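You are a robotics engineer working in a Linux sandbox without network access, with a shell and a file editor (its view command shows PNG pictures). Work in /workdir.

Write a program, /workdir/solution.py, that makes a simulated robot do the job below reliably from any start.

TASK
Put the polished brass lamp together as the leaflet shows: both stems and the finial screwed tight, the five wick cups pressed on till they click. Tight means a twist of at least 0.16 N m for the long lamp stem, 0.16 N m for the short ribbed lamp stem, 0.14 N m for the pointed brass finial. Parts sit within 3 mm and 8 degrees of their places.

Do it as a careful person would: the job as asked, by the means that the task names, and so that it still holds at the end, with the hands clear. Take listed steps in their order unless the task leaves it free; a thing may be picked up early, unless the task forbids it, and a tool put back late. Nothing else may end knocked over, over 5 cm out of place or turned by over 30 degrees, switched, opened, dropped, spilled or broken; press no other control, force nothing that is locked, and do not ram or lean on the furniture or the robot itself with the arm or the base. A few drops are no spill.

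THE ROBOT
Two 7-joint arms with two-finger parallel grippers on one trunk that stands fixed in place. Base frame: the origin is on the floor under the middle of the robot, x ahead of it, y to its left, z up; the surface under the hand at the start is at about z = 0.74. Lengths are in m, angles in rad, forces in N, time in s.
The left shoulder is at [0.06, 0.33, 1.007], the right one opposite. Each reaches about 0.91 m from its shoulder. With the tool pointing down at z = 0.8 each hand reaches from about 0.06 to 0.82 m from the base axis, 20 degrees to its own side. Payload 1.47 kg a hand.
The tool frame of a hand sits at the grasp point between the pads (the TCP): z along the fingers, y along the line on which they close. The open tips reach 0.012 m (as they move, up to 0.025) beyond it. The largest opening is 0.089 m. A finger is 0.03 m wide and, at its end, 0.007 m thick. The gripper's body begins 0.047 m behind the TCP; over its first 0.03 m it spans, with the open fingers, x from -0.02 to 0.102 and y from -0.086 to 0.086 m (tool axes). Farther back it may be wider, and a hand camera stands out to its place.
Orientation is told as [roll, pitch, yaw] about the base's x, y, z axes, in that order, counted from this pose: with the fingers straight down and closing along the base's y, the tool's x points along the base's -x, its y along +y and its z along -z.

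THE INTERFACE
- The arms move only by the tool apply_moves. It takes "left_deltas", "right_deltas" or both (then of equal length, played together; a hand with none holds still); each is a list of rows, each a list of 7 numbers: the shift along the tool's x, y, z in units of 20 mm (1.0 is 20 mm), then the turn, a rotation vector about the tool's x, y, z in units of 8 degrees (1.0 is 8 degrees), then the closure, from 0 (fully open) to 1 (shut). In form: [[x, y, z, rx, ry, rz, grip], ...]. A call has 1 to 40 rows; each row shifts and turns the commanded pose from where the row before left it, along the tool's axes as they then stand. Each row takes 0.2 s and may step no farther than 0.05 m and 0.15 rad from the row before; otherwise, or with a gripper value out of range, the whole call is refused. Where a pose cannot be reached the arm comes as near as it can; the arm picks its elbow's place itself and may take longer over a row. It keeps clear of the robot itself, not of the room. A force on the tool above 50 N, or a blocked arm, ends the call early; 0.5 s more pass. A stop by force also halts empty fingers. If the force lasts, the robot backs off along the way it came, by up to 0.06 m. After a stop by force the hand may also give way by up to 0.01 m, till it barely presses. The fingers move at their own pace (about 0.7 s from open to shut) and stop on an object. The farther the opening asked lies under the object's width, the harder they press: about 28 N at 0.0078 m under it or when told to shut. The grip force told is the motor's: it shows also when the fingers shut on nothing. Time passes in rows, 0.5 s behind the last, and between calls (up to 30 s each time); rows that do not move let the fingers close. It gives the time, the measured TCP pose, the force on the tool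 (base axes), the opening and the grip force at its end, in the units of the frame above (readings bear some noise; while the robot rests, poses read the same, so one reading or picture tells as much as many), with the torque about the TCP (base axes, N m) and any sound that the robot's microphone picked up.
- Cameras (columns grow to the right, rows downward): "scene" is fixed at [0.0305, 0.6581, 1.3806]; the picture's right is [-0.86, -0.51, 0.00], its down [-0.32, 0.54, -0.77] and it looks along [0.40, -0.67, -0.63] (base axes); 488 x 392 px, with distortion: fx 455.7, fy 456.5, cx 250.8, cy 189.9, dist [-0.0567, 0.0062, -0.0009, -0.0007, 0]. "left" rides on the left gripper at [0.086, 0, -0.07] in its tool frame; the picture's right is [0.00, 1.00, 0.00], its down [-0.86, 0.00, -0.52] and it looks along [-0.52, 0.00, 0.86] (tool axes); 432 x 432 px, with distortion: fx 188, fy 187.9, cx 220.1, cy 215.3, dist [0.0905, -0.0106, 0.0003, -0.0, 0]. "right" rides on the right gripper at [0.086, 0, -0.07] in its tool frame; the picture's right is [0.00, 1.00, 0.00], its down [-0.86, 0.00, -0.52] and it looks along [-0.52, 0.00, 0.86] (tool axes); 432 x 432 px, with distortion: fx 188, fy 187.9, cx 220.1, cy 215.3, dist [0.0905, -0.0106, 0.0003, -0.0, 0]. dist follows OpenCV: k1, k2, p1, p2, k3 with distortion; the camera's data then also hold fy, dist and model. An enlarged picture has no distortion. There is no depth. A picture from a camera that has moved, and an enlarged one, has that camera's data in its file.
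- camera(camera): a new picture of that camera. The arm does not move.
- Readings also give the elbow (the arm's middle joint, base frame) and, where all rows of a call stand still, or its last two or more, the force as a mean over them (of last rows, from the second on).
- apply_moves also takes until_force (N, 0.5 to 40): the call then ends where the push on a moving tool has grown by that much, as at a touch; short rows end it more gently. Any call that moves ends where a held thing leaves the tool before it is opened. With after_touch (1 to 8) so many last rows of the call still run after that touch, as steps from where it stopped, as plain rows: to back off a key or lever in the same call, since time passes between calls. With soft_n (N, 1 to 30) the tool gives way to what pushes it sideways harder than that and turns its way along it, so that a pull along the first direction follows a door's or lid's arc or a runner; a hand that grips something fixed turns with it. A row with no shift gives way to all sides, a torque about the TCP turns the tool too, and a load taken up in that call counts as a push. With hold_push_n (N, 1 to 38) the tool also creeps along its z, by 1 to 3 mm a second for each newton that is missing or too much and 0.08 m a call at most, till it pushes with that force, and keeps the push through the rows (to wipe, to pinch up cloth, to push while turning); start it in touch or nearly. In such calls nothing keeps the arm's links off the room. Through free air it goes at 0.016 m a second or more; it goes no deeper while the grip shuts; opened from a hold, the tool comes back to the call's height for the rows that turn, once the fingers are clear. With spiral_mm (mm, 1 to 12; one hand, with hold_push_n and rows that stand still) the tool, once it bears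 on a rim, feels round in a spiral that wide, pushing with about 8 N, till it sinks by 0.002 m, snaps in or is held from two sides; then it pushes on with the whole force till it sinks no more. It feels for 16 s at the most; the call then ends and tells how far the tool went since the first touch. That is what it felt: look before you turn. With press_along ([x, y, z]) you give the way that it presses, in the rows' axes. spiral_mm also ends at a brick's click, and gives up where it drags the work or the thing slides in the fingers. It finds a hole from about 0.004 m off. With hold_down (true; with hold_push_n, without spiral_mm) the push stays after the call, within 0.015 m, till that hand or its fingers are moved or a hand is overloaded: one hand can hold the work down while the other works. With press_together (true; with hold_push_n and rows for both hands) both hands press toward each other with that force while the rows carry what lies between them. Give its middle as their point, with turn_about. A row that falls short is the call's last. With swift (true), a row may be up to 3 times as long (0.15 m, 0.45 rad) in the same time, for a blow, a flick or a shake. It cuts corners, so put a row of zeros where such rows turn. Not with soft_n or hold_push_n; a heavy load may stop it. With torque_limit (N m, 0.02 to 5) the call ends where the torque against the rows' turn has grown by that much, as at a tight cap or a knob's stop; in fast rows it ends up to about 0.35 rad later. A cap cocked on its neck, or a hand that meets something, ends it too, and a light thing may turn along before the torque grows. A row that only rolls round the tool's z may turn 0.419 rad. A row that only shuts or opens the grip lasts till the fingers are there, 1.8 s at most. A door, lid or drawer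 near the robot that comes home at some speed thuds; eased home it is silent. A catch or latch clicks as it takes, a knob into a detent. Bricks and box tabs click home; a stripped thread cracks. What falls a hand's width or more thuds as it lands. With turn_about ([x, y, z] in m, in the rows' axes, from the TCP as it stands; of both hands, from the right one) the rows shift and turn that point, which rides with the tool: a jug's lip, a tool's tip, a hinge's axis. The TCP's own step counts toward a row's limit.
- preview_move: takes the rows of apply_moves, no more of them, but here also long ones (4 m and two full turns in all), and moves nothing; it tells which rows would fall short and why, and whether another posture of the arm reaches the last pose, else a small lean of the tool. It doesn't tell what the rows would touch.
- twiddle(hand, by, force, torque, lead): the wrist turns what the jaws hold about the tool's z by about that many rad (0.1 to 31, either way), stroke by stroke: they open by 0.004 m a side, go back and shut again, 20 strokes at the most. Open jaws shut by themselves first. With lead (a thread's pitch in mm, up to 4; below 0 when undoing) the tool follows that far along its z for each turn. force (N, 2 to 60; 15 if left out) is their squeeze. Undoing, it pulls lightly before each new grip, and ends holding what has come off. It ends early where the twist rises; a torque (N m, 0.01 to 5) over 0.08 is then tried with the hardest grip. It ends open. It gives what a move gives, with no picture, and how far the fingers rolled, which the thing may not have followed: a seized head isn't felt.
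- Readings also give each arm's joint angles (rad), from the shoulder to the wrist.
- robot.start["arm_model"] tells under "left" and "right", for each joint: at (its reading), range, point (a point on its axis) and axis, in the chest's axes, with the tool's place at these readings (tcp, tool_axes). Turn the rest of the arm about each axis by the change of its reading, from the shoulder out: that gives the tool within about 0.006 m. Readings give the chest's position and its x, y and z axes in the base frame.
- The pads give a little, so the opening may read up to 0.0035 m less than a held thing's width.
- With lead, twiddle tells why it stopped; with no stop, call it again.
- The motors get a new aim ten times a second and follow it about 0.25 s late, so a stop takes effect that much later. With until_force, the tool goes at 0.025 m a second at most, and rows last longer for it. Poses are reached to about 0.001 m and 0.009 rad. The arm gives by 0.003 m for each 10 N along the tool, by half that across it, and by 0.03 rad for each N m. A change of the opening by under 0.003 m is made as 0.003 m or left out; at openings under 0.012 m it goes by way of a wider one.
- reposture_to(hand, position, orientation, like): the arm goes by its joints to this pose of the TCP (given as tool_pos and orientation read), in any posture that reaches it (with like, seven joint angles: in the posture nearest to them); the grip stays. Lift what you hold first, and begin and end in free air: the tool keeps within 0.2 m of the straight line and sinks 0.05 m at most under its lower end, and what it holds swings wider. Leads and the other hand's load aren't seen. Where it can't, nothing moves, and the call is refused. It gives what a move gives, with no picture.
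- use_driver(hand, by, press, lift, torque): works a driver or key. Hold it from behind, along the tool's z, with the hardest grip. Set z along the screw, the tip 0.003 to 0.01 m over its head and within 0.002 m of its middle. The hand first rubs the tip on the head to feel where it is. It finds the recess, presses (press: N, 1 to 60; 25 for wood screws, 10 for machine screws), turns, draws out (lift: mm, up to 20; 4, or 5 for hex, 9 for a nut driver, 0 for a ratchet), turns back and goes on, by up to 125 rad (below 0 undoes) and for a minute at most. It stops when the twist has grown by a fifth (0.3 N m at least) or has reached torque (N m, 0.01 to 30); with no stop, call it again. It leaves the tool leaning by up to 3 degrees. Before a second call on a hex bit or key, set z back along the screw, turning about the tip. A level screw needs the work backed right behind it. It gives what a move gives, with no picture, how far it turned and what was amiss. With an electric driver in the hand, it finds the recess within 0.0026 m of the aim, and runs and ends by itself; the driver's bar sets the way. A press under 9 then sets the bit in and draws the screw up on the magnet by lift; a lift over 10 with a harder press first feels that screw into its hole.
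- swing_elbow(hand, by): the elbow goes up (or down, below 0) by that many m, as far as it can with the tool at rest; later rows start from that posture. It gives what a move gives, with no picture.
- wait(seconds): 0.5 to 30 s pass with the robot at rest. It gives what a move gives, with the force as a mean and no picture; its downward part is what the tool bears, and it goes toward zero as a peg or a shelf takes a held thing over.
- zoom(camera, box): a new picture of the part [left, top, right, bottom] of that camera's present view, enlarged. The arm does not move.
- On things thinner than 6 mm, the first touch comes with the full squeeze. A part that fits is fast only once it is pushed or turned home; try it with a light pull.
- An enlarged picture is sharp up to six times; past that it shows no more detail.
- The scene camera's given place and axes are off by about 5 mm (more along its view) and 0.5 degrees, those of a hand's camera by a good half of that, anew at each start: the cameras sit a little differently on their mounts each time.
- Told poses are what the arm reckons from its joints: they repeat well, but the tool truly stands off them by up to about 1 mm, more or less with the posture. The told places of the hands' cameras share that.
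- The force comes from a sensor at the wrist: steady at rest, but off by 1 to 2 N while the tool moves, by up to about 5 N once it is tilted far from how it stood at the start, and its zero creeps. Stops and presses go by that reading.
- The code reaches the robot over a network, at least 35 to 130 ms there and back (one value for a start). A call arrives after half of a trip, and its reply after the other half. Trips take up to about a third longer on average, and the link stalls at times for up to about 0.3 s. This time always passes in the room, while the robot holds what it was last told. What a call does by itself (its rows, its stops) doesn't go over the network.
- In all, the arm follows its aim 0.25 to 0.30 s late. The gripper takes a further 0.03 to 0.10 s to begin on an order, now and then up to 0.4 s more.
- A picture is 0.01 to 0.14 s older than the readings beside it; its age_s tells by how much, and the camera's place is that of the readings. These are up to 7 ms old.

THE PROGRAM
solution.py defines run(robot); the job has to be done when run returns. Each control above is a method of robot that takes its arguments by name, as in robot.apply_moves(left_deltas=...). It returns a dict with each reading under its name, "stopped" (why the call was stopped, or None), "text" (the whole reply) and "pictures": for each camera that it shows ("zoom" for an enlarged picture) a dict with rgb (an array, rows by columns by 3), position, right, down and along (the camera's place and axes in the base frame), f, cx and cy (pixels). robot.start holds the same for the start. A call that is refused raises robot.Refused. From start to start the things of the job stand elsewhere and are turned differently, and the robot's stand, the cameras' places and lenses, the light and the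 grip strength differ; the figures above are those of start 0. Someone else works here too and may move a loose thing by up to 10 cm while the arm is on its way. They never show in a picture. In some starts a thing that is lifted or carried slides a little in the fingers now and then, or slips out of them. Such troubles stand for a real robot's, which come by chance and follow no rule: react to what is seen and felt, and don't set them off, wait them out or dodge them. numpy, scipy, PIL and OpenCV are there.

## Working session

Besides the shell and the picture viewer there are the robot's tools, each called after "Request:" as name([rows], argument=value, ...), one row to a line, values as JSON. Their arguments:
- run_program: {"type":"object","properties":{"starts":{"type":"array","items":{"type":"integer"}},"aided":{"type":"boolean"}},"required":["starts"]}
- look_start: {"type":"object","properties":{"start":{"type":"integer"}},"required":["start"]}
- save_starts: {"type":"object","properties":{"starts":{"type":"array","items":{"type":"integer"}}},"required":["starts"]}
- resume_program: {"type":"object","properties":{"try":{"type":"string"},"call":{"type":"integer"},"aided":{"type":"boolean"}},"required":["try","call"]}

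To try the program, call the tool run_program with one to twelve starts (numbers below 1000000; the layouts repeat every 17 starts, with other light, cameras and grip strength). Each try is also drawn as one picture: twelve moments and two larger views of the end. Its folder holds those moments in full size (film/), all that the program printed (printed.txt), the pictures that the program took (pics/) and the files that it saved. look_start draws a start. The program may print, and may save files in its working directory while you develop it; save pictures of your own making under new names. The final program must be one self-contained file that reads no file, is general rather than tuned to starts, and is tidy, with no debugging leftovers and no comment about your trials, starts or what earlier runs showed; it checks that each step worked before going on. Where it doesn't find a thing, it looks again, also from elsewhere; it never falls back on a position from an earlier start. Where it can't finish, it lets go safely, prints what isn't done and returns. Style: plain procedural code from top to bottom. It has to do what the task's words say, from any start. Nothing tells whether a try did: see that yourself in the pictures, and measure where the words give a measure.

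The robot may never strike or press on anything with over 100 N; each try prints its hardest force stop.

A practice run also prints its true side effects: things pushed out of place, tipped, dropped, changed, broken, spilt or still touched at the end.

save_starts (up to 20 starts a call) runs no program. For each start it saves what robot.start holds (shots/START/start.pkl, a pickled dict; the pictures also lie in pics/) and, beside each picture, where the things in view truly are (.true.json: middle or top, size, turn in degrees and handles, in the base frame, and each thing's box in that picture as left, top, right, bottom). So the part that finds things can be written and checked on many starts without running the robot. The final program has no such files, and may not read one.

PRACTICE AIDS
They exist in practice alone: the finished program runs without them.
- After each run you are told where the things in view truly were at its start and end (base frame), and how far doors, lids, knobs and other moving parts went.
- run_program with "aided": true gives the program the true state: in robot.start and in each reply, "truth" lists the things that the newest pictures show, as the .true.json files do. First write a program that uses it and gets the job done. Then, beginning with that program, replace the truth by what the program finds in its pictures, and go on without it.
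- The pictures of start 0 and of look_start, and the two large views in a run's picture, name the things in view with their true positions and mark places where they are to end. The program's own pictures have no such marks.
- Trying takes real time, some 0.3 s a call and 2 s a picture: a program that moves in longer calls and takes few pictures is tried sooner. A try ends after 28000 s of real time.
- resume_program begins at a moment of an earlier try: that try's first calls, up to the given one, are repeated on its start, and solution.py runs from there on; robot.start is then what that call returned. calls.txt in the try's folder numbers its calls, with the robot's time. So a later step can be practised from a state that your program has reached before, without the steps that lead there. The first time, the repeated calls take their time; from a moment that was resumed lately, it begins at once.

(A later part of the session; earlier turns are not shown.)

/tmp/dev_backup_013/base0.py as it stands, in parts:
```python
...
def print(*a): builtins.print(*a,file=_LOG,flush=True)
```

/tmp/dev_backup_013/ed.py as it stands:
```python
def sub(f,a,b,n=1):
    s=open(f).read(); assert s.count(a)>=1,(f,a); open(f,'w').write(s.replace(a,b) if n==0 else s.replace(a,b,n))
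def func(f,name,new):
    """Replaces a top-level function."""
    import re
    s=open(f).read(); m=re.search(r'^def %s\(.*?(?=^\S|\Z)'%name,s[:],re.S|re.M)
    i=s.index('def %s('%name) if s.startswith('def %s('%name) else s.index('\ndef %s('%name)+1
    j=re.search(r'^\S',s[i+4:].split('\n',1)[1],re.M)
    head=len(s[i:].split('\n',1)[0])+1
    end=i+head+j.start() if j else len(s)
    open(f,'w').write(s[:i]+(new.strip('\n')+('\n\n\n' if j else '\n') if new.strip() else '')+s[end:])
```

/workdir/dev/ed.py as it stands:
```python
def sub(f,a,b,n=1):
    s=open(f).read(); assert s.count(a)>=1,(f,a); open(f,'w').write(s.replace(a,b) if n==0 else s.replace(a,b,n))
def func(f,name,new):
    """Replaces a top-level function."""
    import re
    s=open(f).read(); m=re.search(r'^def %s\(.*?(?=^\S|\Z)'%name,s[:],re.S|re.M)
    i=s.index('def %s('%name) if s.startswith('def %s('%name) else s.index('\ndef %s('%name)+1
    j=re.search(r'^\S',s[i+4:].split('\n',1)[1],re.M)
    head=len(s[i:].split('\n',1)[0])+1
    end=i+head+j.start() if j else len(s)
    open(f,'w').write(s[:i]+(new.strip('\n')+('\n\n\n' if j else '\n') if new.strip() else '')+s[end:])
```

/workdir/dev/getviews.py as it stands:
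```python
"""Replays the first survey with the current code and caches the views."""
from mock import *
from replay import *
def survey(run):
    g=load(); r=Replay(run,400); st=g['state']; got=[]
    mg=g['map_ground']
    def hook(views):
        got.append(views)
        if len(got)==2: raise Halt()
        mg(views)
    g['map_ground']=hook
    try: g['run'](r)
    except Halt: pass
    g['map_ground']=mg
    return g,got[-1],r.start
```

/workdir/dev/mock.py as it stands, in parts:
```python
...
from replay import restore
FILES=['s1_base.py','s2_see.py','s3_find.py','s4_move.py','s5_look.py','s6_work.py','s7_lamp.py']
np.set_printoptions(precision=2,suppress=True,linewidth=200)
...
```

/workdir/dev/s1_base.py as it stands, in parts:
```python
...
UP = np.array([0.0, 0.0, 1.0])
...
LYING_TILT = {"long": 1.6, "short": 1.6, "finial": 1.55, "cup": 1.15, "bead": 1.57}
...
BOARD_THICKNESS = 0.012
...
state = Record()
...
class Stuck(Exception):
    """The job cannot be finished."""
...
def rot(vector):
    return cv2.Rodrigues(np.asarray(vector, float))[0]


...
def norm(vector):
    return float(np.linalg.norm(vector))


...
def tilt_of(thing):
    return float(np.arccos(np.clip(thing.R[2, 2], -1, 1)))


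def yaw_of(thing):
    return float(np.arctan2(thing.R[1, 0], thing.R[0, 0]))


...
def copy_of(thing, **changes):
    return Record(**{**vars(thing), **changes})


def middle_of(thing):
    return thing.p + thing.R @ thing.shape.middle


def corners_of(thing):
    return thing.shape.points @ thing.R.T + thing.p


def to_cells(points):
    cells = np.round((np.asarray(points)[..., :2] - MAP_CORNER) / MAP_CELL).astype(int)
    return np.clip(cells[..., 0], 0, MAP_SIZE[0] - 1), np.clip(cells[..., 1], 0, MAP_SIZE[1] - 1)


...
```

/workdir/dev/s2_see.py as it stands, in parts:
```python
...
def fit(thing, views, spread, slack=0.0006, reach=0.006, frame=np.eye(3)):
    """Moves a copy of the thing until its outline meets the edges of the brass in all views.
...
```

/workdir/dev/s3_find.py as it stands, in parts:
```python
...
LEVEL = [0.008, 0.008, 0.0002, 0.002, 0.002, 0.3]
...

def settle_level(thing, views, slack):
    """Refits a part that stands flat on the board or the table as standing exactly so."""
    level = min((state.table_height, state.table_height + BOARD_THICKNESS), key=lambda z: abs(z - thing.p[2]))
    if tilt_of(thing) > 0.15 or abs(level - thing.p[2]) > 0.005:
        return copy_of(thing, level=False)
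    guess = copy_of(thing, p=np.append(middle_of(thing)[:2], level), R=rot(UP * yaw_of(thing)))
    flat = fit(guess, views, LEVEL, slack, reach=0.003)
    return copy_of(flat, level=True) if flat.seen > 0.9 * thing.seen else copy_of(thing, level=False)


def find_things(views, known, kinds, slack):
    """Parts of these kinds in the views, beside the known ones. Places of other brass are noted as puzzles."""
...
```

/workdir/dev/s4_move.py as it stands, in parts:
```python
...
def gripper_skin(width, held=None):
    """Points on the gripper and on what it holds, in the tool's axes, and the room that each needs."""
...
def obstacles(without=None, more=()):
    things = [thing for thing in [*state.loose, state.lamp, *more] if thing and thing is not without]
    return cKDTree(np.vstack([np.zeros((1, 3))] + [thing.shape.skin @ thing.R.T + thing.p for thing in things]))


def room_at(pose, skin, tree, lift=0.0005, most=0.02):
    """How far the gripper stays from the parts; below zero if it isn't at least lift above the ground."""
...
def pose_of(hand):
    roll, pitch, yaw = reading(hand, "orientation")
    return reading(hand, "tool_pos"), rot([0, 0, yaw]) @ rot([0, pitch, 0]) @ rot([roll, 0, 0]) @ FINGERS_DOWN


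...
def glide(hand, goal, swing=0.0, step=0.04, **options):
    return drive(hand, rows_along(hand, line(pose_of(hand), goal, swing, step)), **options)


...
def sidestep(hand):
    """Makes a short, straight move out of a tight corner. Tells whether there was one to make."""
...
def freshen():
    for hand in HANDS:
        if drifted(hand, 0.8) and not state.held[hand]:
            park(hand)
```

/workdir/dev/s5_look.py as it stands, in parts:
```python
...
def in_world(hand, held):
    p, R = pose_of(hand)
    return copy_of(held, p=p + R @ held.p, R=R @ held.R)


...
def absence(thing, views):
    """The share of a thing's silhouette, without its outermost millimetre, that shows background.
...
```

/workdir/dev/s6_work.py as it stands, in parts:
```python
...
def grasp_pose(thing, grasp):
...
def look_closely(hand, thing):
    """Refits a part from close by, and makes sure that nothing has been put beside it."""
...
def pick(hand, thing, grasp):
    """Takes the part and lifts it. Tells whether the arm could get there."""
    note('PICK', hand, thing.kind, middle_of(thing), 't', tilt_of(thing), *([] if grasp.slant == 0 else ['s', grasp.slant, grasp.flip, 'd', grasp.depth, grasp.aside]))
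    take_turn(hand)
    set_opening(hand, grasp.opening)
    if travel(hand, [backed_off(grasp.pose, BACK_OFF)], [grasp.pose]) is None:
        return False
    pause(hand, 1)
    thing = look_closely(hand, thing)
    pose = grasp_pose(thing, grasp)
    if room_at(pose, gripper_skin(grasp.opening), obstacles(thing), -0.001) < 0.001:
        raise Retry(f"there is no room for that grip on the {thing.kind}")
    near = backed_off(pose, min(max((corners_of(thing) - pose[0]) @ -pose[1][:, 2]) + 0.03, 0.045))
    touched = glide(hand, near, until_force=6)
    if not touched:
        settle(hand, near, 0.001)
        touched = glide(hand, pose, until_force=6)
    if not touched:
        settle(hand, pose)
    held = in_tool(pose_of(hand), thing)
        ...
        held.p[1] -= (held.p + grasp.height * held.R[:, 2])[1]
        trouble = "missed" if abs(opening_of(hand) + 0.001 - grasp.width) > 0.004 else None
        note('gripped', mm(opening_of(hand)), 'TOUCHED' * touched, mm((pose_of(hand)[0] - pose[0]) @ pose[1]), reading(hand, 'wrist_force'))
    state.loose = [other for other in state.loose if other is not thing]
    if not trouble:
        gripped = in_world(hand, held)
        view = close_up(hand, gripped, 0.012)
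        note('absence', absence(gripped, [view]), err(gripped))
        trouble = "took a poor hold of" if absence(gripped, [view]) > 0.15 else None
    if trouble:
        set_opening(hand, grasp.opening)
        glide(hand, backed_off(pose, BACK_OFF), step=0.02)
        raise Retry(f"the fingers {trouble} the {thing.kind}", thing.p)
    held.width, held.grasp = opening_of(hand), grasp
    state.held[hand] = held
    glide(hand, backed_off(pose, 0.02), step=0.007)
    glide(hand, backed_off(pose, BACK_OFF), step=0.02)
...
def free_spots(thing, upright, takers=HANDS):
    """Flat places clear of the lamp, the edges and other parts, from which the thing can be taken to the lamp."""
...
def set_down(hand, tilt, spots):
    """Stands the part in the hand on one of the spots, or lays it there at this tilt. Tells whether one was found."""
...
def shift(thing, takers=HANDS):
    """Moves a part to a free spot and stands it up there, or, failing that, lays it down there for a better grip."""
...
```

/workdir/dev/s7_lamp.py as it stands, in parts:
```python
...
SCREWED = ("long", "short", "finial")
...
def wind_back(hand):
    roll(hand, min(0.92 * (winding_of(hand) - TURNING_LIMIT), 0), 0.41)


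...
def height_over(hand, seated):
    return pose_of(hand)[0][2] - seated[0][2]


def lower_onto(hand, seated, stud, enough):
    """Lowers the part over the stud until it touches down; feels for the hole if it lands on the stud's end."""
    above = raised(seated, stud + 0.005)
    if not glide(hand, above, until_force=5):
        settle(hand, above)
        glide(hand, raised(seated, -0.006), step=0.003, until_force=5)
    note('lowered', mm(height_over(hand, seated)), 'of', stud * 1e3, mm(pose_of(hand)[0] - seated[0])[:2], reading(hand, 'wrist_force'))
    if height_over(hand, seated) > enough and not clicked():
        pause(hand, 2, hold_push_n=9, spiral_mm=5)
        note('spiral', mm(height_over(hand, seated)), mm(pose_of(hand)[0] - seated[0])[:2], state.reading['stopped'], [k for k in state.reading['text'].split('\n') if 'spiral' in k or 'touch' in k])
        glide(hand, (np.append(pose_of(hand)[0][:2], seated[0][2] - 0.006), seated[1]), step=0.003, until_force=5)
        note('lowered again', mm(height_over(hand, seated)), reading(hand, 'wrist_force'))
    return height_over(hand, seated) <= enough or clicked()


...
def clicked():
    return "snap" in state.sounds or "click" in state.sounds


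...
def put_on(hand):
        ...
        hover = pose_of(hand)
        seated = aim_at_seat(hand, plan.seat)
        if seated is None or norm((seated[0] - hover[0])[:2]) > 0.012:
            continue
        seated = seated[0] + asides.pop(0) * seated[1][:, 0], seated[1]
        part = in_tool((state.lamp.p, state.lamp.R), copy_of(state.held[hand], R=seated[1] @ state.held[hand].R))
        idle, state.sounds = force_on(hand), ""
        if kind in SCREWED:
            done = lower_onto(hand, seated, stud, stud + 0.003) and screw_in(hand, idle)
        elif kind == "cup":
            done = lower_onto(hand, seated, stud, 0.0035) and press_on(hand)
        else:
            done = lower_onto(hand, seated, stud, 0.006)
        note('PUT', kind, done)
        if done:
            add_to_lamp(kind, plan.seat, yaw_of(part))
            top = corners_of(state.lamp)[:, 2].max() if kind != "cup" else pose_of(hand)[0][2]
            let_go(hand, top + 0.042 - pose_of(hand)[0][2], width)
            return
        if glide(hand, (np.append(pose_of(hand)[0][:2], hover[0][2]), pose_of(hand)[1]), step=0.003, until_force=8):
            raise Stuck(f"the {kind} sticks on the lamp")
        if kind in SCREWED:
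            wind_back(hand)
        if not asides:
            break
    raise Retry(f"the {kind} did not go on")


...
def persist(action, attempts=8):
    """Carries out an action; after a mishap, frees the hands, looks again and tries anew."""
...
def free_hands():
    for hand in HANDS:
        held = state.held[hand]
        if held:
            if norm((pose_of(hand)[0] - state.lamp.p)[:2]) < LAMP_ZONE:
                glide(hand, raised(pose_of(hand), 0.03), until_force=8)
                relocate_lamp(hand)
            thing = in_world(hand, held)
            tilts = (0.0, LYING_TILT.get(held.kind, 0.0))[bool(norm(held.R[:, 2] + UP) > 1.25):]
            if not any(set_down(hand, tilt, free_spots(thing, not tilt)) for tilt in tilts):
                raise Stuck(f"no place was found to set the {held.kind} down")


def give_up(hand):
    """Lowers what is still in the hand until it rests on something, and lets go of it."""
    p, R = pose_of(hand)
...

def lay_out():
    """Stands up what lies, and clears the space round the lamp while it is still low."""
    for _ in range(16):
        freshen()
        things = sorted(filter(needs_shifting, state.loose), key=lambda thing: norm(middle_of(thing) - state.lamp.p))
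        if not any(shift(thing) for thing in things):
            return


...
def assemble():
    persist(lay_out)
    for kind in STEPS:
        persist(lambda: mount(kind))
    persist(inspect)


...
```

View /tmp/m.png

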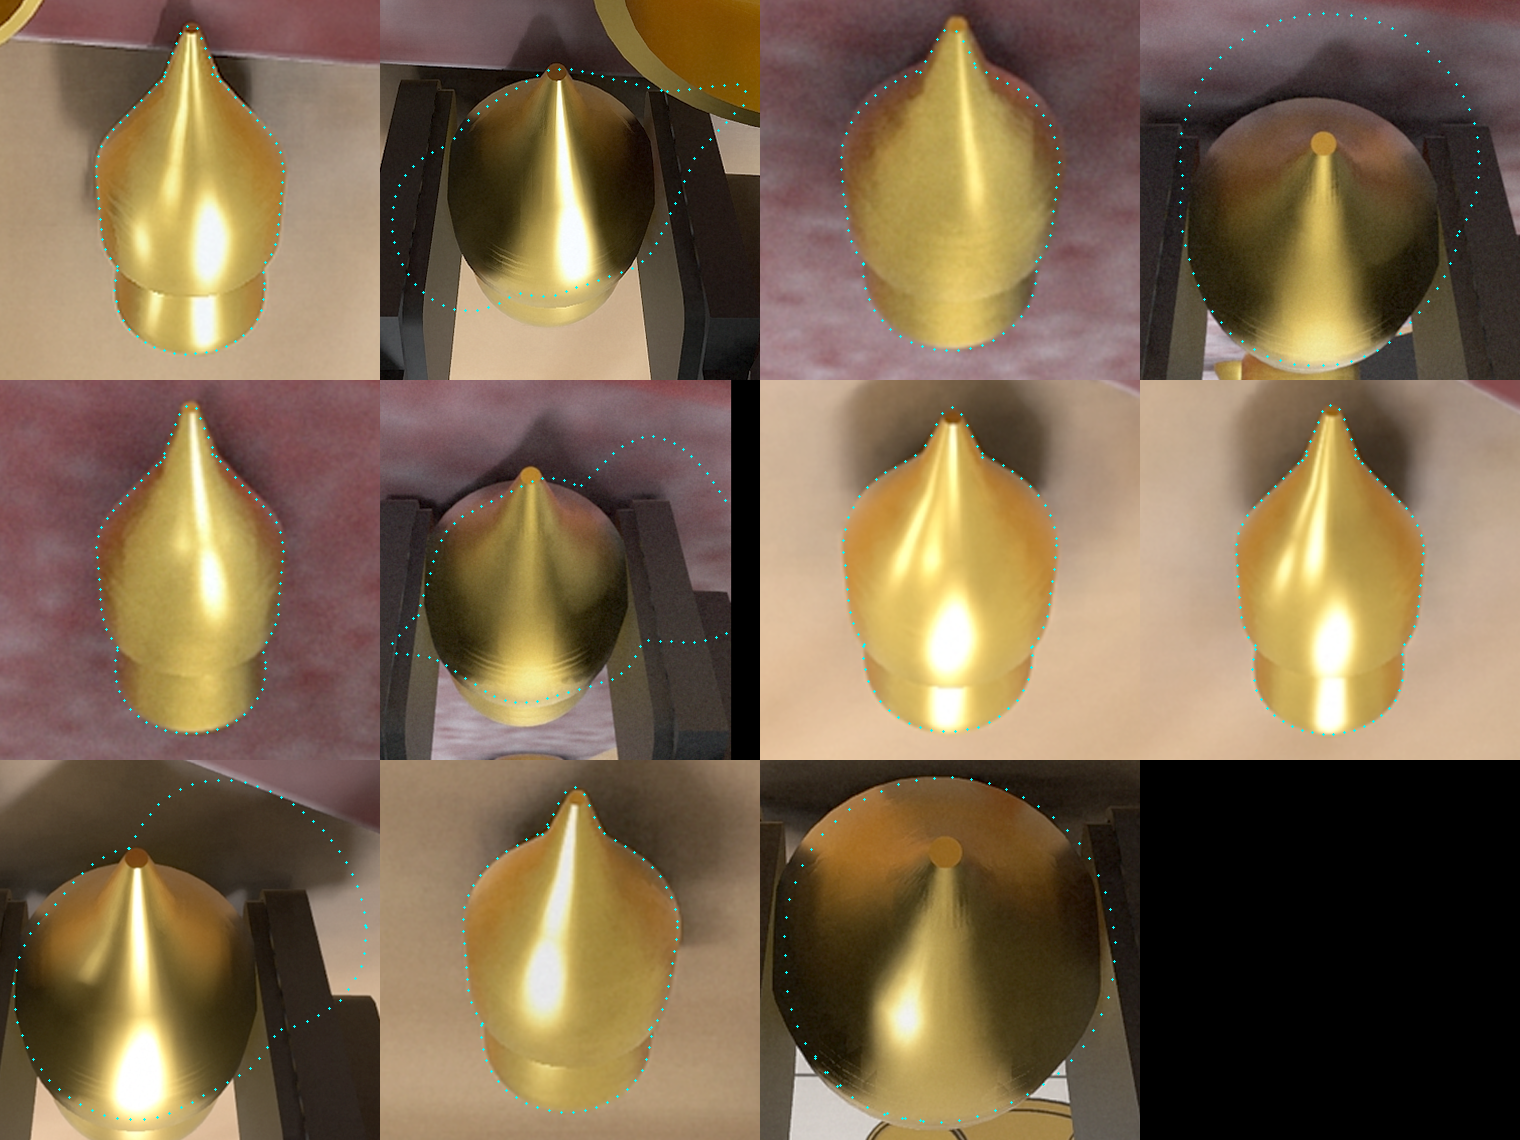

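```bash
cd /workdir/dev; python3 - <<'E'
import re,glob,collections
D=collections.defaultdict(list)
for f in sorted(glob.glob('/workdir/runs/01[4-9]_*/dev.txt')):
    for l in open(f):
        if ' PICK ' in l: kind=l.split()[3]+('S' if ' s ' in l else '')
        if l.split()[1:2]==['absence']:
            a=float(l.split()[2]); D[kind].append(a)
            if a>0.09: print(f[14:25],kind,l.strip())
for k,v in D.items(): print(k,len(v),sorted(v)[-5:])
E
sed -n '236,290p' ../runs/015_start45/dev.txt | cut -c1-230
```

```text
014_start22 finialS 213/214 absence 0.143 ERR[0.7 0.5 -0.4] t90/90
014_start26 finialS 260/247 absence 0.105 ERR[2.3 -0.9 -0.2] t89/90
014_start27 finialS 255/247 absence 0.19 ERR[-0.3 -0.5 -0.3] t90/90
014_start29 longS 224/215 absence 0.097 ERR[1.9 -0.2 -0.2] t91/91
014_start29 finialS 330/302 absence 0.124 ERR[-0.4 -0.8 -1.5] t91/90
014_start29 finialS 398/376 absence 0.104 ERR[-0.3 -0.6 -0.1] t91/90
014_start29 finialS 444/426 absence 0.124 ERR[0.2 -0.2 0.4] t91/90
014_start29 finialS 468/453 absence 0.094 ERR[0.8 -0.5 0.4] t91/90
014_start29 finialS 492/479 absence 0.095 ERR[1.2 0.7 2.2] t90/90
014_start29 finialS 517/507 absence 0.103 ERR[-0 -0.7 1] t90/90
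014_start29 finialS 541/533 absence 0.111 ERR[0.4 -0.4 0.4] t91/90
015_start33 longS 224/214 absence 0.116 ERR[0.6 0.2 -0.8] t91/91
015_start33 finialS 307/271 absence 0.176 ERR[-1.1 2.1 -2] t89/90
015_start33 finialS 341/305 absence 0.157 ERR[-0.9 3.5 -1.3] t90/90
015_start33 finialS 373/337 absence 0.101 ERR[-0.8 1.2 -1.7] t91/90
shortS 19 [0.036, 0.039, 0.046, 0.069, 0.083]
cup 61 [0.002, 0.003, 0.003, 0.006, 0.008]
finialS 44 [0.124, 0.143, 0.157, 0.176, 0.19]
dish 15 [0.003, 0.004, 0.005, 0.008, 0.008]
bead 27 [0.015, 0.018, 0.021, 0.043, 0.045]
longS 19 [0.071, 0.075, 0.088, 0.097, 0.116]
cupS 11 [0.0, 0.0, 0.0, 0.0, 0.019]
long 14 [0.011, 0.011, 0.011, 0.013, 0.019]
ring 12 [0.002, 0.002, 0.002, 0.007, 0.015]
short 9 [0.0, 0.001, 0.001, 0.018, 0.026]
bowl 9 [0.005, 0.006, 0.016, 0.028, 0.03]
finial 8 [0.0, 0.0, 0.0, 0.0, 0.045]
ringS 2 [0.002, 0.003]
beadS 1 [0.0]
1239/963 RETRY the bowl slipped out of the fingers
1248/982 stock ((bowl, [0.379 -0.085 0.769], 1, False, 0.981)) missing ()
1248/982 PICK right bowl [0.379 -0.085 0.769] t 0.013
1253/988 close [-2.6 0.6 -0.1] ax 0.025 m 0.936 0.11 abs 0.023 ERR[-3.1 2.6 5.8] t2/0
1263/996 gripped 23.9  [-0.2 -0.3 0.3] [0.3 -1.4 0.8]
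1263/997 absence 0.03 ERR[-2.3 2.4 5.8] t2/0
1271/1004 load [-0.2 -0.1 0.8] ax [-0 0] m 0.682 0.045 abs 0.017 ERR[-3.5 2.1 5.1] t0/2 was ERR[-3.5 2.3 6] t0/2
1271/1004 load [-3 -0.1 5.3] ax [0.011 -0.002] m 0.85 0.051 abs 0.006 ERR[-1.6 0.1 0.7] t1/2 was ERR[-3.5 2.3 6] t0/2
1271/1005 lamp [0.9 -1.2] yaw -0.022 m 0.967 0.477 abs 0 ERR[-0.2 0.2 0.1] t0/0
1276/1010 lowered 35.6 of 30 [0.4 -0.3] [0.5 -0.6 -0.5]
1296/1011 spiral 6.1 [-4.7 -2.6] None (the right tool went since the first touch: [-0.003, -0.0039, -0.0002])
1298/1012 lowered again 5.6 [3 2.7 -0.4]
1298/1012 PUT bowl True
1306/1018 PICK left finial [0.408 0.307 0.779] t 0
1312/1024 close [-1.4 2.3 -0.1] ax 0 m 0.687 0.069 abs 0.032 ERR[-1.1 0.7 -0.7] t0/0
1321/1031 gripped 26.2  [-0.2 0.5 0.5] [0.1 0.7 1.1]
1321/1032 absence 0 ERR[-1.1 0.3 -0.7] t0/0
1333/1042 load [0.1 -0 3] ax [0 0] m 0.778 0.021 abs 0 ERR[-0.3 0.1 -0.4] t0/0 was ERR[-0.2 -0 2.5] t0/0
1333/1042 load [0.1 0 3.5] ax [0.002 -0] m 0.737 0.021 abs 0 ERR[-0.2 0.1 -1] t0/0 was ERR[-0.2 -0 2.5] t0/0
1333/1043 lamp [0.4 -0.5] yaw 0.014 m 0.854 0.358 abs 0.002 ERR[-0.9 0.5 -0.4] t0/0
1339/1048 lowered 12.1 of 8 [0.4 0.1] [0.1 0.4 1.7]
1356/1049 spiral 12.9 [-0.9 4.4] None (the left tool went since the first touch: [-0.0018, 0.0046, 0.0008])
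1357/1050 lowered again 12.4 [1.6 -3.1 0.1]
1357/1050 PUT finial False
1363/1056 load [0.1 0 3.7] ax [0 0] m 0.762 0.024 abs 0 ERR[0.1 0.6 -0.6] t1/1 was ERR[0 0.5 3] t1/1
1363/1056 load [-0.8 0.1 4.6] ax [0.012 0] m 0.762 0.024 abs 0 ERR[0.5 0.2 -1.5] t2/1 was ERR[0 0.5 3] t1/1
1363/1057 lamp [-0 0.4] yaw -0.001 m 0.909 0.332 abs 0.001 ERR[-0.8 1.1 -0.2] t0/0
1367/1059 lowered 12.2 of 8 [0.2 -0.4] [0.7 0 1.1]
1384/1060 spiral 13.2 [1.6 4.1] None (the left tool went since the first touch: [0.0014, 0.0047, 0.001])
1385/1061 lowered again 12.3 [-0.5 -3 0.3]
1385/1061 PUT finial False
1392/1068 load [0.1 0 3.1] ax [0 -0] m 0.7 0.021 abs 0 ERR[-0.9 1.2 -0.4] t0/0 was ERR[-0.8 1.1 2.7] t0/0
1392/1068 load [-0.5 0 4.3] ax [-0.002 -0.001] m 0.727 0.024 abs 0 ERR[-0.4 0.7 -1.5] t0/0 was ERR[-0.8 1.1 2.7] t0/0
1392/1069 lamp [-0.8 -0.3] yaw 0.006 m 0.889 0.336 abs 0.001 ERR[-0.6 1.8 -0.3] t0/0
1398/1074 lowered 12.4 of 8 [0.1 -0.8] [3.1 -2.4 -0.4]
1415/1075 spiral 12.9 [-3.7 -3.3] None (the left tool went since the first touch: [-0.0047, -0.0018, 0.0008])
1416/1076 lowered again 12.5 [4.2 1 1]
1416/1076 PUT finial False
1419/1084 lamp [-0.2 -0.4] yaw 0.008 m 0.916 0.362 abs 0.001 ERR[-0.8 1.4 -0.2] t0/0
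1419/1085 load [0.1 0.1 2.9] ax [-0 -0] m 0.611 0.016 abs 0 ERR[-0.5 0.8 0.1] t1/1 was ERR[-0.5 0.7 3] t1/1
1419/1085 load [-0.5 0 4.2] ax [-0.008 -0.001] m 0.667 0.018 abs 0 ERR[0 0.1 -1.1] t1/1 was ERR[-0.5 0.7 3] t1/1
1419/1086 SET DOWN [0.288 -0.052 0.751] (-0.785, [0.005 -0.002 0]) 0
1435/1091 load [-0 0 2.7] ax [0 -0] m 0.727 0.036 abs 0.001 ERR[-0.2 0.4 0.5] t0/0 was ERR[-0.2 0.4 3.1] t0/0
1435/1091 load [-1.3 0.1 4.5] ax [0.002 -0.003] m 0.778 0.042 abs 0 ERR[0.7 -0.5 -1.4] t0/0 was ERR[-0.2 0.4 3.1] t0/0
1438/1094 down True [0.3 -0.2 0.6]
1450/1100 END real 4379 s cpu 92 s (351448)
```

```bash
cd /workdir/dev; python3 - <<'E'
import re,glob,collections
D=collections.defaultdict(list)
for f in sorted(glob.glob('/workdir/runs/01[4-9]_*/dev.txt')):
    cur=''
    for l in open(f):
        w=l.split()
        if ' PICK ' in l: kind=w[3]
        if w[1:2]==['lowered'] and w[2]!='again': cur=w[2]; of=w[4]
        if w[1:2]==['lowered'] and w[2]=='again': cur+='>'+w[3]
        if w[1:2]==['pull']: cur+='p'+w[2][0]
        if w[1:2]==['PUT']: D[kind,of].append(cur+('' if w[3]=='True' else 'X'))
for k,v in D.items(): print(k,len(v),' '.join(v))
E
```

```text
('dish', '48') 15 0.9 45.7>-1.4 1.6 2.1 0.8 1 2 1.5 1.3 3.1 0.6 1.7 1.1 3.4 4.2
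('bead', '28') 26 -0.1 0.3 0.2 -0.4 -0.1 25.5>-0.7 0.3 0.3 -0.1 0 0 0.2 0.2 19.3>-0.6 18.3>-4.6 0.6 -0.2 0 -0.1 0.5 0.1 0.3 18.6>-3.1 25.7>-0.4 -0.6 0.2
('long', '8') 14 5.8pT 5.6pT 7.7pT 6pT 5pT 6.2pT 6.9pT 5.8pT 4.1pT 5.1pT 5.8pT 5.7pT 5.1pT 7.9pT
('ring', '52') 11 -0.1 2.2 0.6 1.2 1.1 1.2 0.5 0.5 0.8 1.8 0.9
('short', '8') 9 6pT 6.9pT 6.9pT 11pT 6.5pT 7pT 7pT 6.5pT 6.9pT
('cup', '8') 48 5.6>-0.5 1.9 -0.9 -0 5.7>-0.5 2.8 0.7 0.9 0.3 12.7>11.4X 12>12.4X 12.4>12.9X 12.5>11.9X -0.1 0.9 0.5 -0.1 0.4 0.9 4.2>-0.3 0.5 2.6 0.9 3.5>-0.6 5.8>-0.2 6.2>0.9 1.2 0.3 0.7 6>0.4 1.1 1.1 1 3.9>-0.1 4>0.7 1 1.1 1.1 -0 6.4>-0.4 1.1 7.6>0.5 0.3 0.5 4.8>-0.3 0.6 3.3 3.2
('bowl', '30') 8 22>0.9 1.1 3.2 0.4 1.3 0.5 29.4>0 35.6>5.6
('finial', '8') 10 7.7pT 8.3pT 8.4pT 8.4pT 8.8pT 8.5pT 9.3pT 12.1>12.4X 12.2>12.3X 12.4>12.5X
```

```bash
cd /workdir/dev; grep -B3 -A3 "no room" ../runs/015_start42/dev.txt | cut -c1-200 | head -40; grep -h RETRY ../runs/015_start*/dev.txt | cut -d' ' -f3- | sort | uniq -c
```

```text
305/263 reposture right 0 [-0.581 -0.541 0.016 2.24 0.007 1.44 -0.569]
305/263 PICK right cup [0.562 -0.165 0.754] t 1.21 s 1.08 1 d 0.012 0
315/269 close [0.4 0.3 -0] ax 0.027 m 0.899 0.106 abs 0.007 ERR[0.2 0.2 -0.9] t70/69
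315/269 RETRY there is no room for that grip on the cup
315/269 PICK right cup [0.562 -0.165 0.754] t 1.22 s 1.09 1 d 0.012 0
321/274 close [0.1 -0.3 0] ax 0.016 m 0.885 0.104 abs 0.007 ERR[0.3 -0.1 -0.9] t71/69
321/274 RETRY there is no room for that grip on the cup
321/274 PICK right cup [0.562 -0.165 0.754] t 1.24 s 1.11 1 d 0.012 0
327/278 close [-0.1 -0 0] ax 0.009 m 0.899 0.106 abs 0.007 ERR[0.2 -0.1 -0.9] t71/69
327/278 RETRY there is no room for that grip on the cup
327/278 PICK right cup [0.562 -0.165 0.754] t 1.24 s 1.11 1 d 0.012 0
333/283 close [-0.2 0.2 -0] ax 0.015 m 0.897 0.105 abs 0.008 ERR[0 0.1 -0.9] t71/69
342/290 gripped 36  [0 -0 -0.3] [-0.6 -0.6 0.3]
     16 no grip on the dish was found
      1 no place was found for the long
      3 not all parts were found: cup
      1 the bowl slipped out of the fingers
      1 the cup is not where it was
      1 the fingers missed the cup
      1 the fingers missed the finial
      1 the fingers missed the long
      2 the fingers took a poor hold of the finial
      8 the left hand found no way out
      2 the ring slipped out of the fingers
      3 there is no room for that grip on the cup
```

```bash
cd /workdir/dev; grep -B9 -A12 "no place was found" ../runs/015_start39/dev.txt | cut -c1-170; grep -B5 -A6 "ring slipped" ../runs/015_start*/dev.txt | cut -c9-190
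```

```text
148/166 calib 140 0.163 [2.7 2 -0.5 4 0.5 -5.8 1 -1.4 -2.9 -1.3 0.1 1.1 -0.2]
148/166 calib 142 0.164 [2.7 2 -0.5 4 0.6 -5.8 1 -1.4 -2.9 -1.4 0 1 -0.2]
148/166 stock ((dish, [0.584 0.247 0.762], 0, True, 0.962), (bead, [0.355 0.127 0.762], 0, True, 0.971), (bead, [0.338 -0.031 0.762], 0, True, 0.98), (long, [0.475 0.142 
158/169 PICK right long [0.475 0.142 0.767] t 1.59 s 1.33 1 d 0.01 0
173/176 close [0.3 1 0] ax 0.002 m 0.932 0.246 abs 0 ERR[0.4 0.8 -0.4] t91/91
182/183 gripped 29.6  [-0.4 0.2 -0.1] [-0.6 0 0.6]
182/184 absence 0.014 ERR[0.5 0.6 -0.4] t91/91
185/187 load [-0 -0 0.5] ax [0.003 -0.001] m 1 0.122 abs 0.008 ERR[-0.3 0.5 -1.1] t92/92 was ERR[-0.1 0.5 0.1] t91/92
185/187 load [-0 -0.1 0.6] ax [0.003 -0.001] m 1 0.123 abs 0.007 ERR[-0.4 0.6 -1.4] t92/92 was ERR[-0.1 0.5 0.1] t91/92
185/187 RETRY no place was found for the long
187/194 lamp [0.3 0.4] yaw 0.016 m 0.942 0.388 abs 0 ERR[0.2 0.1 -0.4] t0/0
187/195 load [0 0 -0.4] ax [0.001 -0] m 0.951 0.117 abs 0.016 ERR[-0.3 0.3 -0.8] t92/92 was ERR[-0.5 0.2 -1] t92/92
187/195 load [0.2 0 -0.2] ax [0 0] m 0.975 0.117 abs 0.016 ERR[-0.2 0.3 -0.9] t92/92 was ERR[-0.5 0.2 -1] t92/92
187/196 load [0 0 -0] ax [-0 -0] m 0.988 0.119 abs 0.016 ERR[-0.3 0.3 -0.7] t92/92 was ERR[-0.3 0.3 -0.8] t92/92
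187/196 load [-0.3 -0 -0.1] ax [0.002 0] m 0.988 0.122 abs 0.016 ERR[-0.6 0.2 -1.1] t93/92 was ERR[-0.3 0.3 -0.8] t92/92
187/197 SET DOWN [0.408 -0.46 0.74] (-1.96, [0.001 -0.254 0]) 1.6
196/201 load [0 -0.1 0.1] ax [-0.001 -0.001] m 1 0.126 abs 0.011 ERR[-0.2 0.3 -0.1] t91/91 was ERR[-0.1 0.3 -0.2] t92/91
196/201 load [-0.2 -0.1 0.2] ax [-0 -0.001] m 0.988 0.124 abs 0.011 ERR[-0.3 0.1 -0.3] t91/91 was ERR[-0.1 0.3 -0.2] t92/91
200/205 down True [-0.2 -0.2 0.1]
213/227 stock ((long, [0.41 -0.461 0.753], 91, False, 0.983)) missing ()
213/227 PICK right finial [0.42 -0.15 0.765] t 1.57 s 1.13 1 d 0.009 0.006
224/233 close [0 -0.2 -0.2] ax 0.003 m 0.866 0.106 abs 0.006 ERR[-0.2 -0.6 -0.1] t90/90
015_start32/dev.txt-311/280 reposture right 0 [-0.581 -0.543 0.017 2.24 0.005 1.44 -0.564]
015_start32/dev.txt-311/280 PICK left ring [0.31 0.336 0.763] t 0.001 s 0.2 1 d 0 0
015_start32/dev.txt-322/286 close [0.3 0 -0.1] ax 0.001 m 0.93 0.514 abs 0.003 ERR[3.5 -3.9 -0.7] t0/0
015_start32/dev.txt-332/293 gripped 25.1  [-0.4 0.1 0.4] [0 0.2 0.4]
015_start32/dev.txt-332/294 absence 0.003 ERR[3.5 -3.7 -0.7] t0/0
015_start32/dev.txt:336/297 RETRY the ring slipped out of the fingers
015_start32/dev.txt-345/316 stock ((ring, [0.327 0.335 0.764], 0, True, 0.91)) missing ()
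015_start32/dev.txt-345/316 PICK left dish [0.485 0.274 0.762] t 0.004
015_start32/dev.txt-353/322 close [0.5 0.3 0.3] ax 0.001 m 0.991 0.173 abs 0 ERR[-1.2 0.8 0.2] t0/0
015_start32/dev.txt-362/328 gripped 24  [0.5 0.1 -1.2] [0.4 -0.6 1.5]
015_start32/dev.txt-362/329 absence 0 ERR[0 0.6 0.2] t0/0
015_start32/dev.txt-369/336 load [0.2 -0.3 -0.1] ax [-0 0.001] m 1 0.01 abs 0.003 ERR[-0.3 0.7 -0.4] t0/0 was ERR[-0.1 0.4 -0.5] t0/0

015_start44/dev.txt-556/465 PICK left ring [0.353 0.359 0.764] t 0.002
015_start44/dev.txt-564/472 close [0.1 -1.3 -0.1] ax 0.001 m 0.882 0.382 abs 0.047 ERR[-5.2 -0.6 -0.6] t0/0
015_start44/dev.txt-571/476 gripped 25.1  [0.3 -0.1 -0.3] [0.2 -0.4 0.6]
015_start44/dev.txt-571/477 absence 0.002 ERR[-5.2 -1.5 -0.6] t0/0
015_start44/dev.txt-574/481 SOUND (thud)
015_start44/dev.txt:577/482 RETRY the ring slipped out of the fingers
015_start44/dev.txt-586/501 stock ((ring, [0.387 0.291 0.763], 0, True, 0.933)) missing ()
015_start44/dev.txt-586/501 PICK left ring [0.387 0.291 0.763] t 0.002
015_start44/dev.txt-591/507 close [0 0.3 0.5] ax 0.003 m 0.978 0.597 abs 0 ERR[-5.7 0.8 -0.1] t0/0
015_start44/dev.txt-598/511 gripped 25.9  [-0.1 0.2 0.5] [-0.8 0.1 0.2]
015_start44/dev.txt-598/512 absence 0.001 ERR[-5.7 -0.2 -0.1] t0/0
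015_start44/dev.txt-608/520 load [0.2 0.1 -0.6] ax [-0 -0.001] m 0.947 0.296 abs 0.001 ERR[-3.9 3.8 0.8] t0/0 was ERR[-3.7 3.9 0.2] t0/0
```

```bash
cd /workdir/dev; cat > e44.py <<'E'
from ed import *
func('s3_find.py','settle_level','''def settle_level(thing, views, slack):
    """Refits a part that stands flat on the board or the table as standing exactly so."""
    best, least = copy_of(thing, level=False), 0.9 * thing.seen
    for level in np.unique(state.floor[to_cells(corners_of(thing))]):
        if tilt_of(thing) < 0.15 and abs(level - thing.p[2]) < 0.008:
            guess = copy_of(thing, p=np.append(middle_of(thing)[:2], level), R=rot(UP * yaw_of(thing)))
            flat = fit(guess, views, LEVEL, slack, reach=0.003 + abs(level - thing.p[2]) / 2)
            if flat.seen > least:
                best, least = copy_of(flat, level=True), flat.seen
    return best
''')
sub('s6_work.py','''    thing = look_closely(hand, thing)
    pose = grasp_pose(thing, grasp)
    if room_at(pose, gripper_skin(grasp.opening), obstacles(thing), -0.001) < 0.001:
''','''    before, thing = middle_of(thing), look_closely(hand, thing)
    poses = [grasp_pose(thing, grasp), (grasp.pose[0] + (middle_of(thing) - before) * [1, 1, 0], grasp.pose[1])]
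    skin, tree = gripper_skin(grasp.opening), obstacles(thing)
    pose = next((pose for pose in poses if room_at(pose, skin, tree, -0.001) > 0.001), None)
    if pose is None:
''')
sub('s6_work.py','absence(gripped, [view]) > 0.15','absence(gripped, [view]) > 0.25')
sub('s7_lamp.py','''    return height_over(hand, seated) <= enough or clicked()
''','''    return height_over(hand, seated) <= enough + 0.0015 or clicked()


def lift_off(hand, height):
    """Raises a part that did not go on; a screwed one is also turned back."""
    kind = state.held[hand].kind
    for _ in range(4):
        p, R = pose_of(hand)
        blocked = glide(hand, (np.append(p[:2], height), R), step=0.003, until_force=8)
        if kind in SCREWED:
            wind_back(hand)
        if not blocked:
            return
    raise Stuck(f"the {kind} sticks on the lamp")
''')
sub('s7_lamp.py','''        if glide(hand, (np.append(pose_of(hand)[0][:2], hover[0][2]), pose_of(hand)[1]), step=0.003, until_force=8):
            raise Stuck(f"the {kind} sticks on the lamp")
        if kind in SCREWED:
            wind_back(hand)
''','''        lift_off(hand, hover[0][2])
''')
sub('s7_lamp.py','stud, stud + 0.003) and','stud, stud + 0.008) and')
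sub('s7_lamp.py','lower_onto(hand, seated, stud, 0.006)','lower_onto(hand, seated, stud, 0.009)')
func('s7_lamp.py','lay_out','''def lay_out():
    """Stands up a part that lies, or clears one out of the lamp's way while that is still low. Tells whether it did."""
    freshen()
    things = sorted(filter(needs_shifting, state.loose), key=lambda thing: norm(middle_of(thing) - state.lamp.p))
    return any(shift(thing) for thing in things)
''')
sub('s7_lamp.py','''    persist(lay_out)
''','''    for _ in range(16):
        if not persist(lay_out):
            break
''')
sub('s7_lamp.py','''            thing = in_world(hand, held)
            tilts = (0.0, LYING_TILT.get(held.kind, 0.0))[bool(norm(held.R[:, 2] + UP) > 1.25):]
            if not any(set_down(hand, tilt, free_spots(thing, not tilt)) for tilt in tilts):
                raise Stuck(f"no place was found to set the {held.kind} down")
''','''            tilts = (0.0, LYING_TILT.get(held.kind, 0.0))[bool(norm(held.R[:, 2] + UP) > 1.25):]
            for sidesteps in (2, 1, 0):
                if any(set_down(hand, tilt, free_spots(in_world(hand, held), not tilt)) for tilt in tilts):
                    break
                if not sidesteps or not sidestep(hand):
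                    raise Stuck(f"no place was found to set the {held.kind} down")
''')
E
python3 e44.py; sed -n 60,120p mock.py; cat rnd.py | head -50
```

```text
    g['look_at_load']=lambda hand,*a:st.held[hand]
    g['close_up']=lambda *a:None; g['locate_lamp']=lambda *a,**k:True; g['search']=lambda *a:None; g['inspect']=lambda:None; g['relocate_lamp']=lambda h:True
    pick=g['pick']
    def pick2(hand,thing,grasp):
        m.width=grasp.width
        log('%s%s:%s%s'%(hand[0],'',thing.kind,'' if grasp.slant==0 else '(t%.1f s%.2f f%d d%.0f r%.1f%s)'%(g['tilt_of'](thing),grasp.slant,grasp.flip,grasp.depth*1e3,grasp.pose[1][2,1],' END'*grasp.endwise+' STUD'*(grasp.height>0.08))))
        return pick(hand,thing,grasp)
    g['pick']=pick2
    sd=g['set_down']
    def sd2(*a,**k):
        r=sd(*a,**k); t=st.loose[-1]; t.p=t.p+[0,0,r*(st.floor[g['to_cells'](g['middle_of'](t))]-g['corners_of'](t)[:,2].min())]; log('>%s%s'%(t.p[:2],'' if t.level else 'LYING') if r else '>FAIL'); return r
    g['set_down']=sd2
    def lower(hand,seated,stud,enough):
        g['glide'](hand,g['raised'](seated,0.0)); return True
    g['lower_onto']=lower; g['press_on']=lambda *a:True; g['absence']=lambda *a:0; st.sounds=''; st.surveyed=True
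    def screw(hand,seated):
        g['roll'](hand,g['winding_of'](hand)+1.0,0.41); return True
    g['screw_in']=screw
    g['print']=lambda *a:log('!'+' '.join(map(str,a[1:])))
    pers=g['persist']; g['persist']=lambda action,attempts=3:pers(action,attempts)
    return g
def job(path):
    out=[]; g=setup(path,out.append); t=time.process_time()
    try:
        g['assemble']()
    except g['Stuck'] as e: out.append('!STUCK '+str(e))
    except Exception:
        import traceback; out.append(traceback.format_exc())
    return '%s cpu %.0f robot %.0f: '%(path.split('/')[-2],time.process_time()-t,g['state'].robot.t)+' '.join(out)[:1500]
if __name__=='__main__':
    from multiprocessing import Pool
    with Pool(2) as p:
        for r in p.imap(job,sys.argv[1:]): print(r,flush=True)
"""Planner test on scrambled layouts: rnd.py first last."""
from mock import *
import mock
def scramble(g,seed,heavy):
    r=np.random.default_rng(seed); st=g['state']; rot=g['rot']; UP=g['UP']; moved=[]
    things=list(st.loose)
    for k in r.permutation(len(things))[:(13 if heavy else 3)]:
        t=things[k]; tree=g['obstacles'](t)
        for _ in range(200):
            a=r.uniform(0,2*np.pi); c=g['middle_of'](t)+g['heading'](a)*r.uniform(0.03,0.1)
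            tilt=0 if t.kind in('dish','ring','bowl','bead') else g['LYING_TILT'][t.kind] if (not g['is_upright'](t) or r.random()<0.15) else 0
            R=rot(UP*r.uniform(0,6.28))@rot([0,tilt,0]); n=g['new_thing'](t.kind,c-R@t.shape.middle,R); P=g['corners_of'](n); cells=g['to_cells'](P); f=st.floor[cells]
            if np.ptp(f)>0.001 or not st.table[cells].all() or st.bank[cells].max()>0 or P[:,0].min()<0.2: continue
            n.p[2]+=f[0]-P[:,2].min(); n.level=tilt==0
            if tree.query(n.shape.skin@n.R.T+n.p)[0].min()<0.006: continue
            st.loose=[n if o is t else o for o in st.loose]; break
def job(seed):
    Ls=sorted(glob.glob('/workdir/dev/snaps/L*/s.*')); path=Ls[seed%len(Ls)]
    out=[]; g=setup(path,out.append); scramble(g,seed,seed%2); t=time.process_time(); st=g['state']
    from replay import snapshot
    try: g['assemble'](); ok='ok'
    except g['Stuck'] as e: ok='STUCK '+str(e); pickle.dump(snapshot(st),gzip.open(f'/tmp/fail{seed}.gz','wb'))
    except Exception:
        import traceback; ok=traceback.format_exc()
    n=sum(o.startswith('>') for o in out)
    return '%d %s cpu %.0f robot %.0f shifts %d lying %d %s %s'%(seed,path.split('/')[-2],time.process_time()-t,st.robot.t,n,sum('LYING' in o for o in out),ok,[o for o in out if o[0]=='!'][:3] if ok=='ok' else [(t.kind,t.p.round(3),round(g['tilt_of'](t),1)) for t in st.loose if t.kind in ok])
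if __name__=='__main__':
    from multiprocessing import Pool
    seeds=range(int(sys.argv[1]),int(sys.argv[2])) if len(sys.argv)==3 else map(int,sys.argv[2:])
    with Pool(2) as p:
        for r in p.imap(job,seeds): print(r,flush=True)
```

```bash
cd /workdir/dev; python3 - <<'E'
from ed import *
sub('s3_find.py','for level in np.unique(state.floor[to_cells(corners_of(thing))]):','for level in (state.table_height, state.table_height + BOARD_THICKNESS):')
E
python3 mksnap.py 2>&1 | tail -2; cat mksnap.py; ls snaps
```

```text
[]
from getviews import *
import os
def one(run):
    g,views,start=survey(run); g['map_ground'](views); st=g['state']
    d=read(sorted(glob.glob(f'/workdir/runs/{run}/snap_*_lay_out.gz'))[0]); d['bank']=st.bank.astype(np.float32); d['table']=st.table; d['puzzles']=[]
    L=int(run.split('start')[1])%17; os.makedirs(f'snaps/L{L}',exist_ok=True); pickle.dump(d,gzip.open(f'snaps/L{L}/s.gz','wb')); return L,len(d['loose'])
from multiprocessing import Pool
with Pool(2) as p: print(p.map(one,sys.argv[1:]))
L0
L1
L10
L11
L12
L2
L3
L4
L5
L6
L7
L8
L9
```

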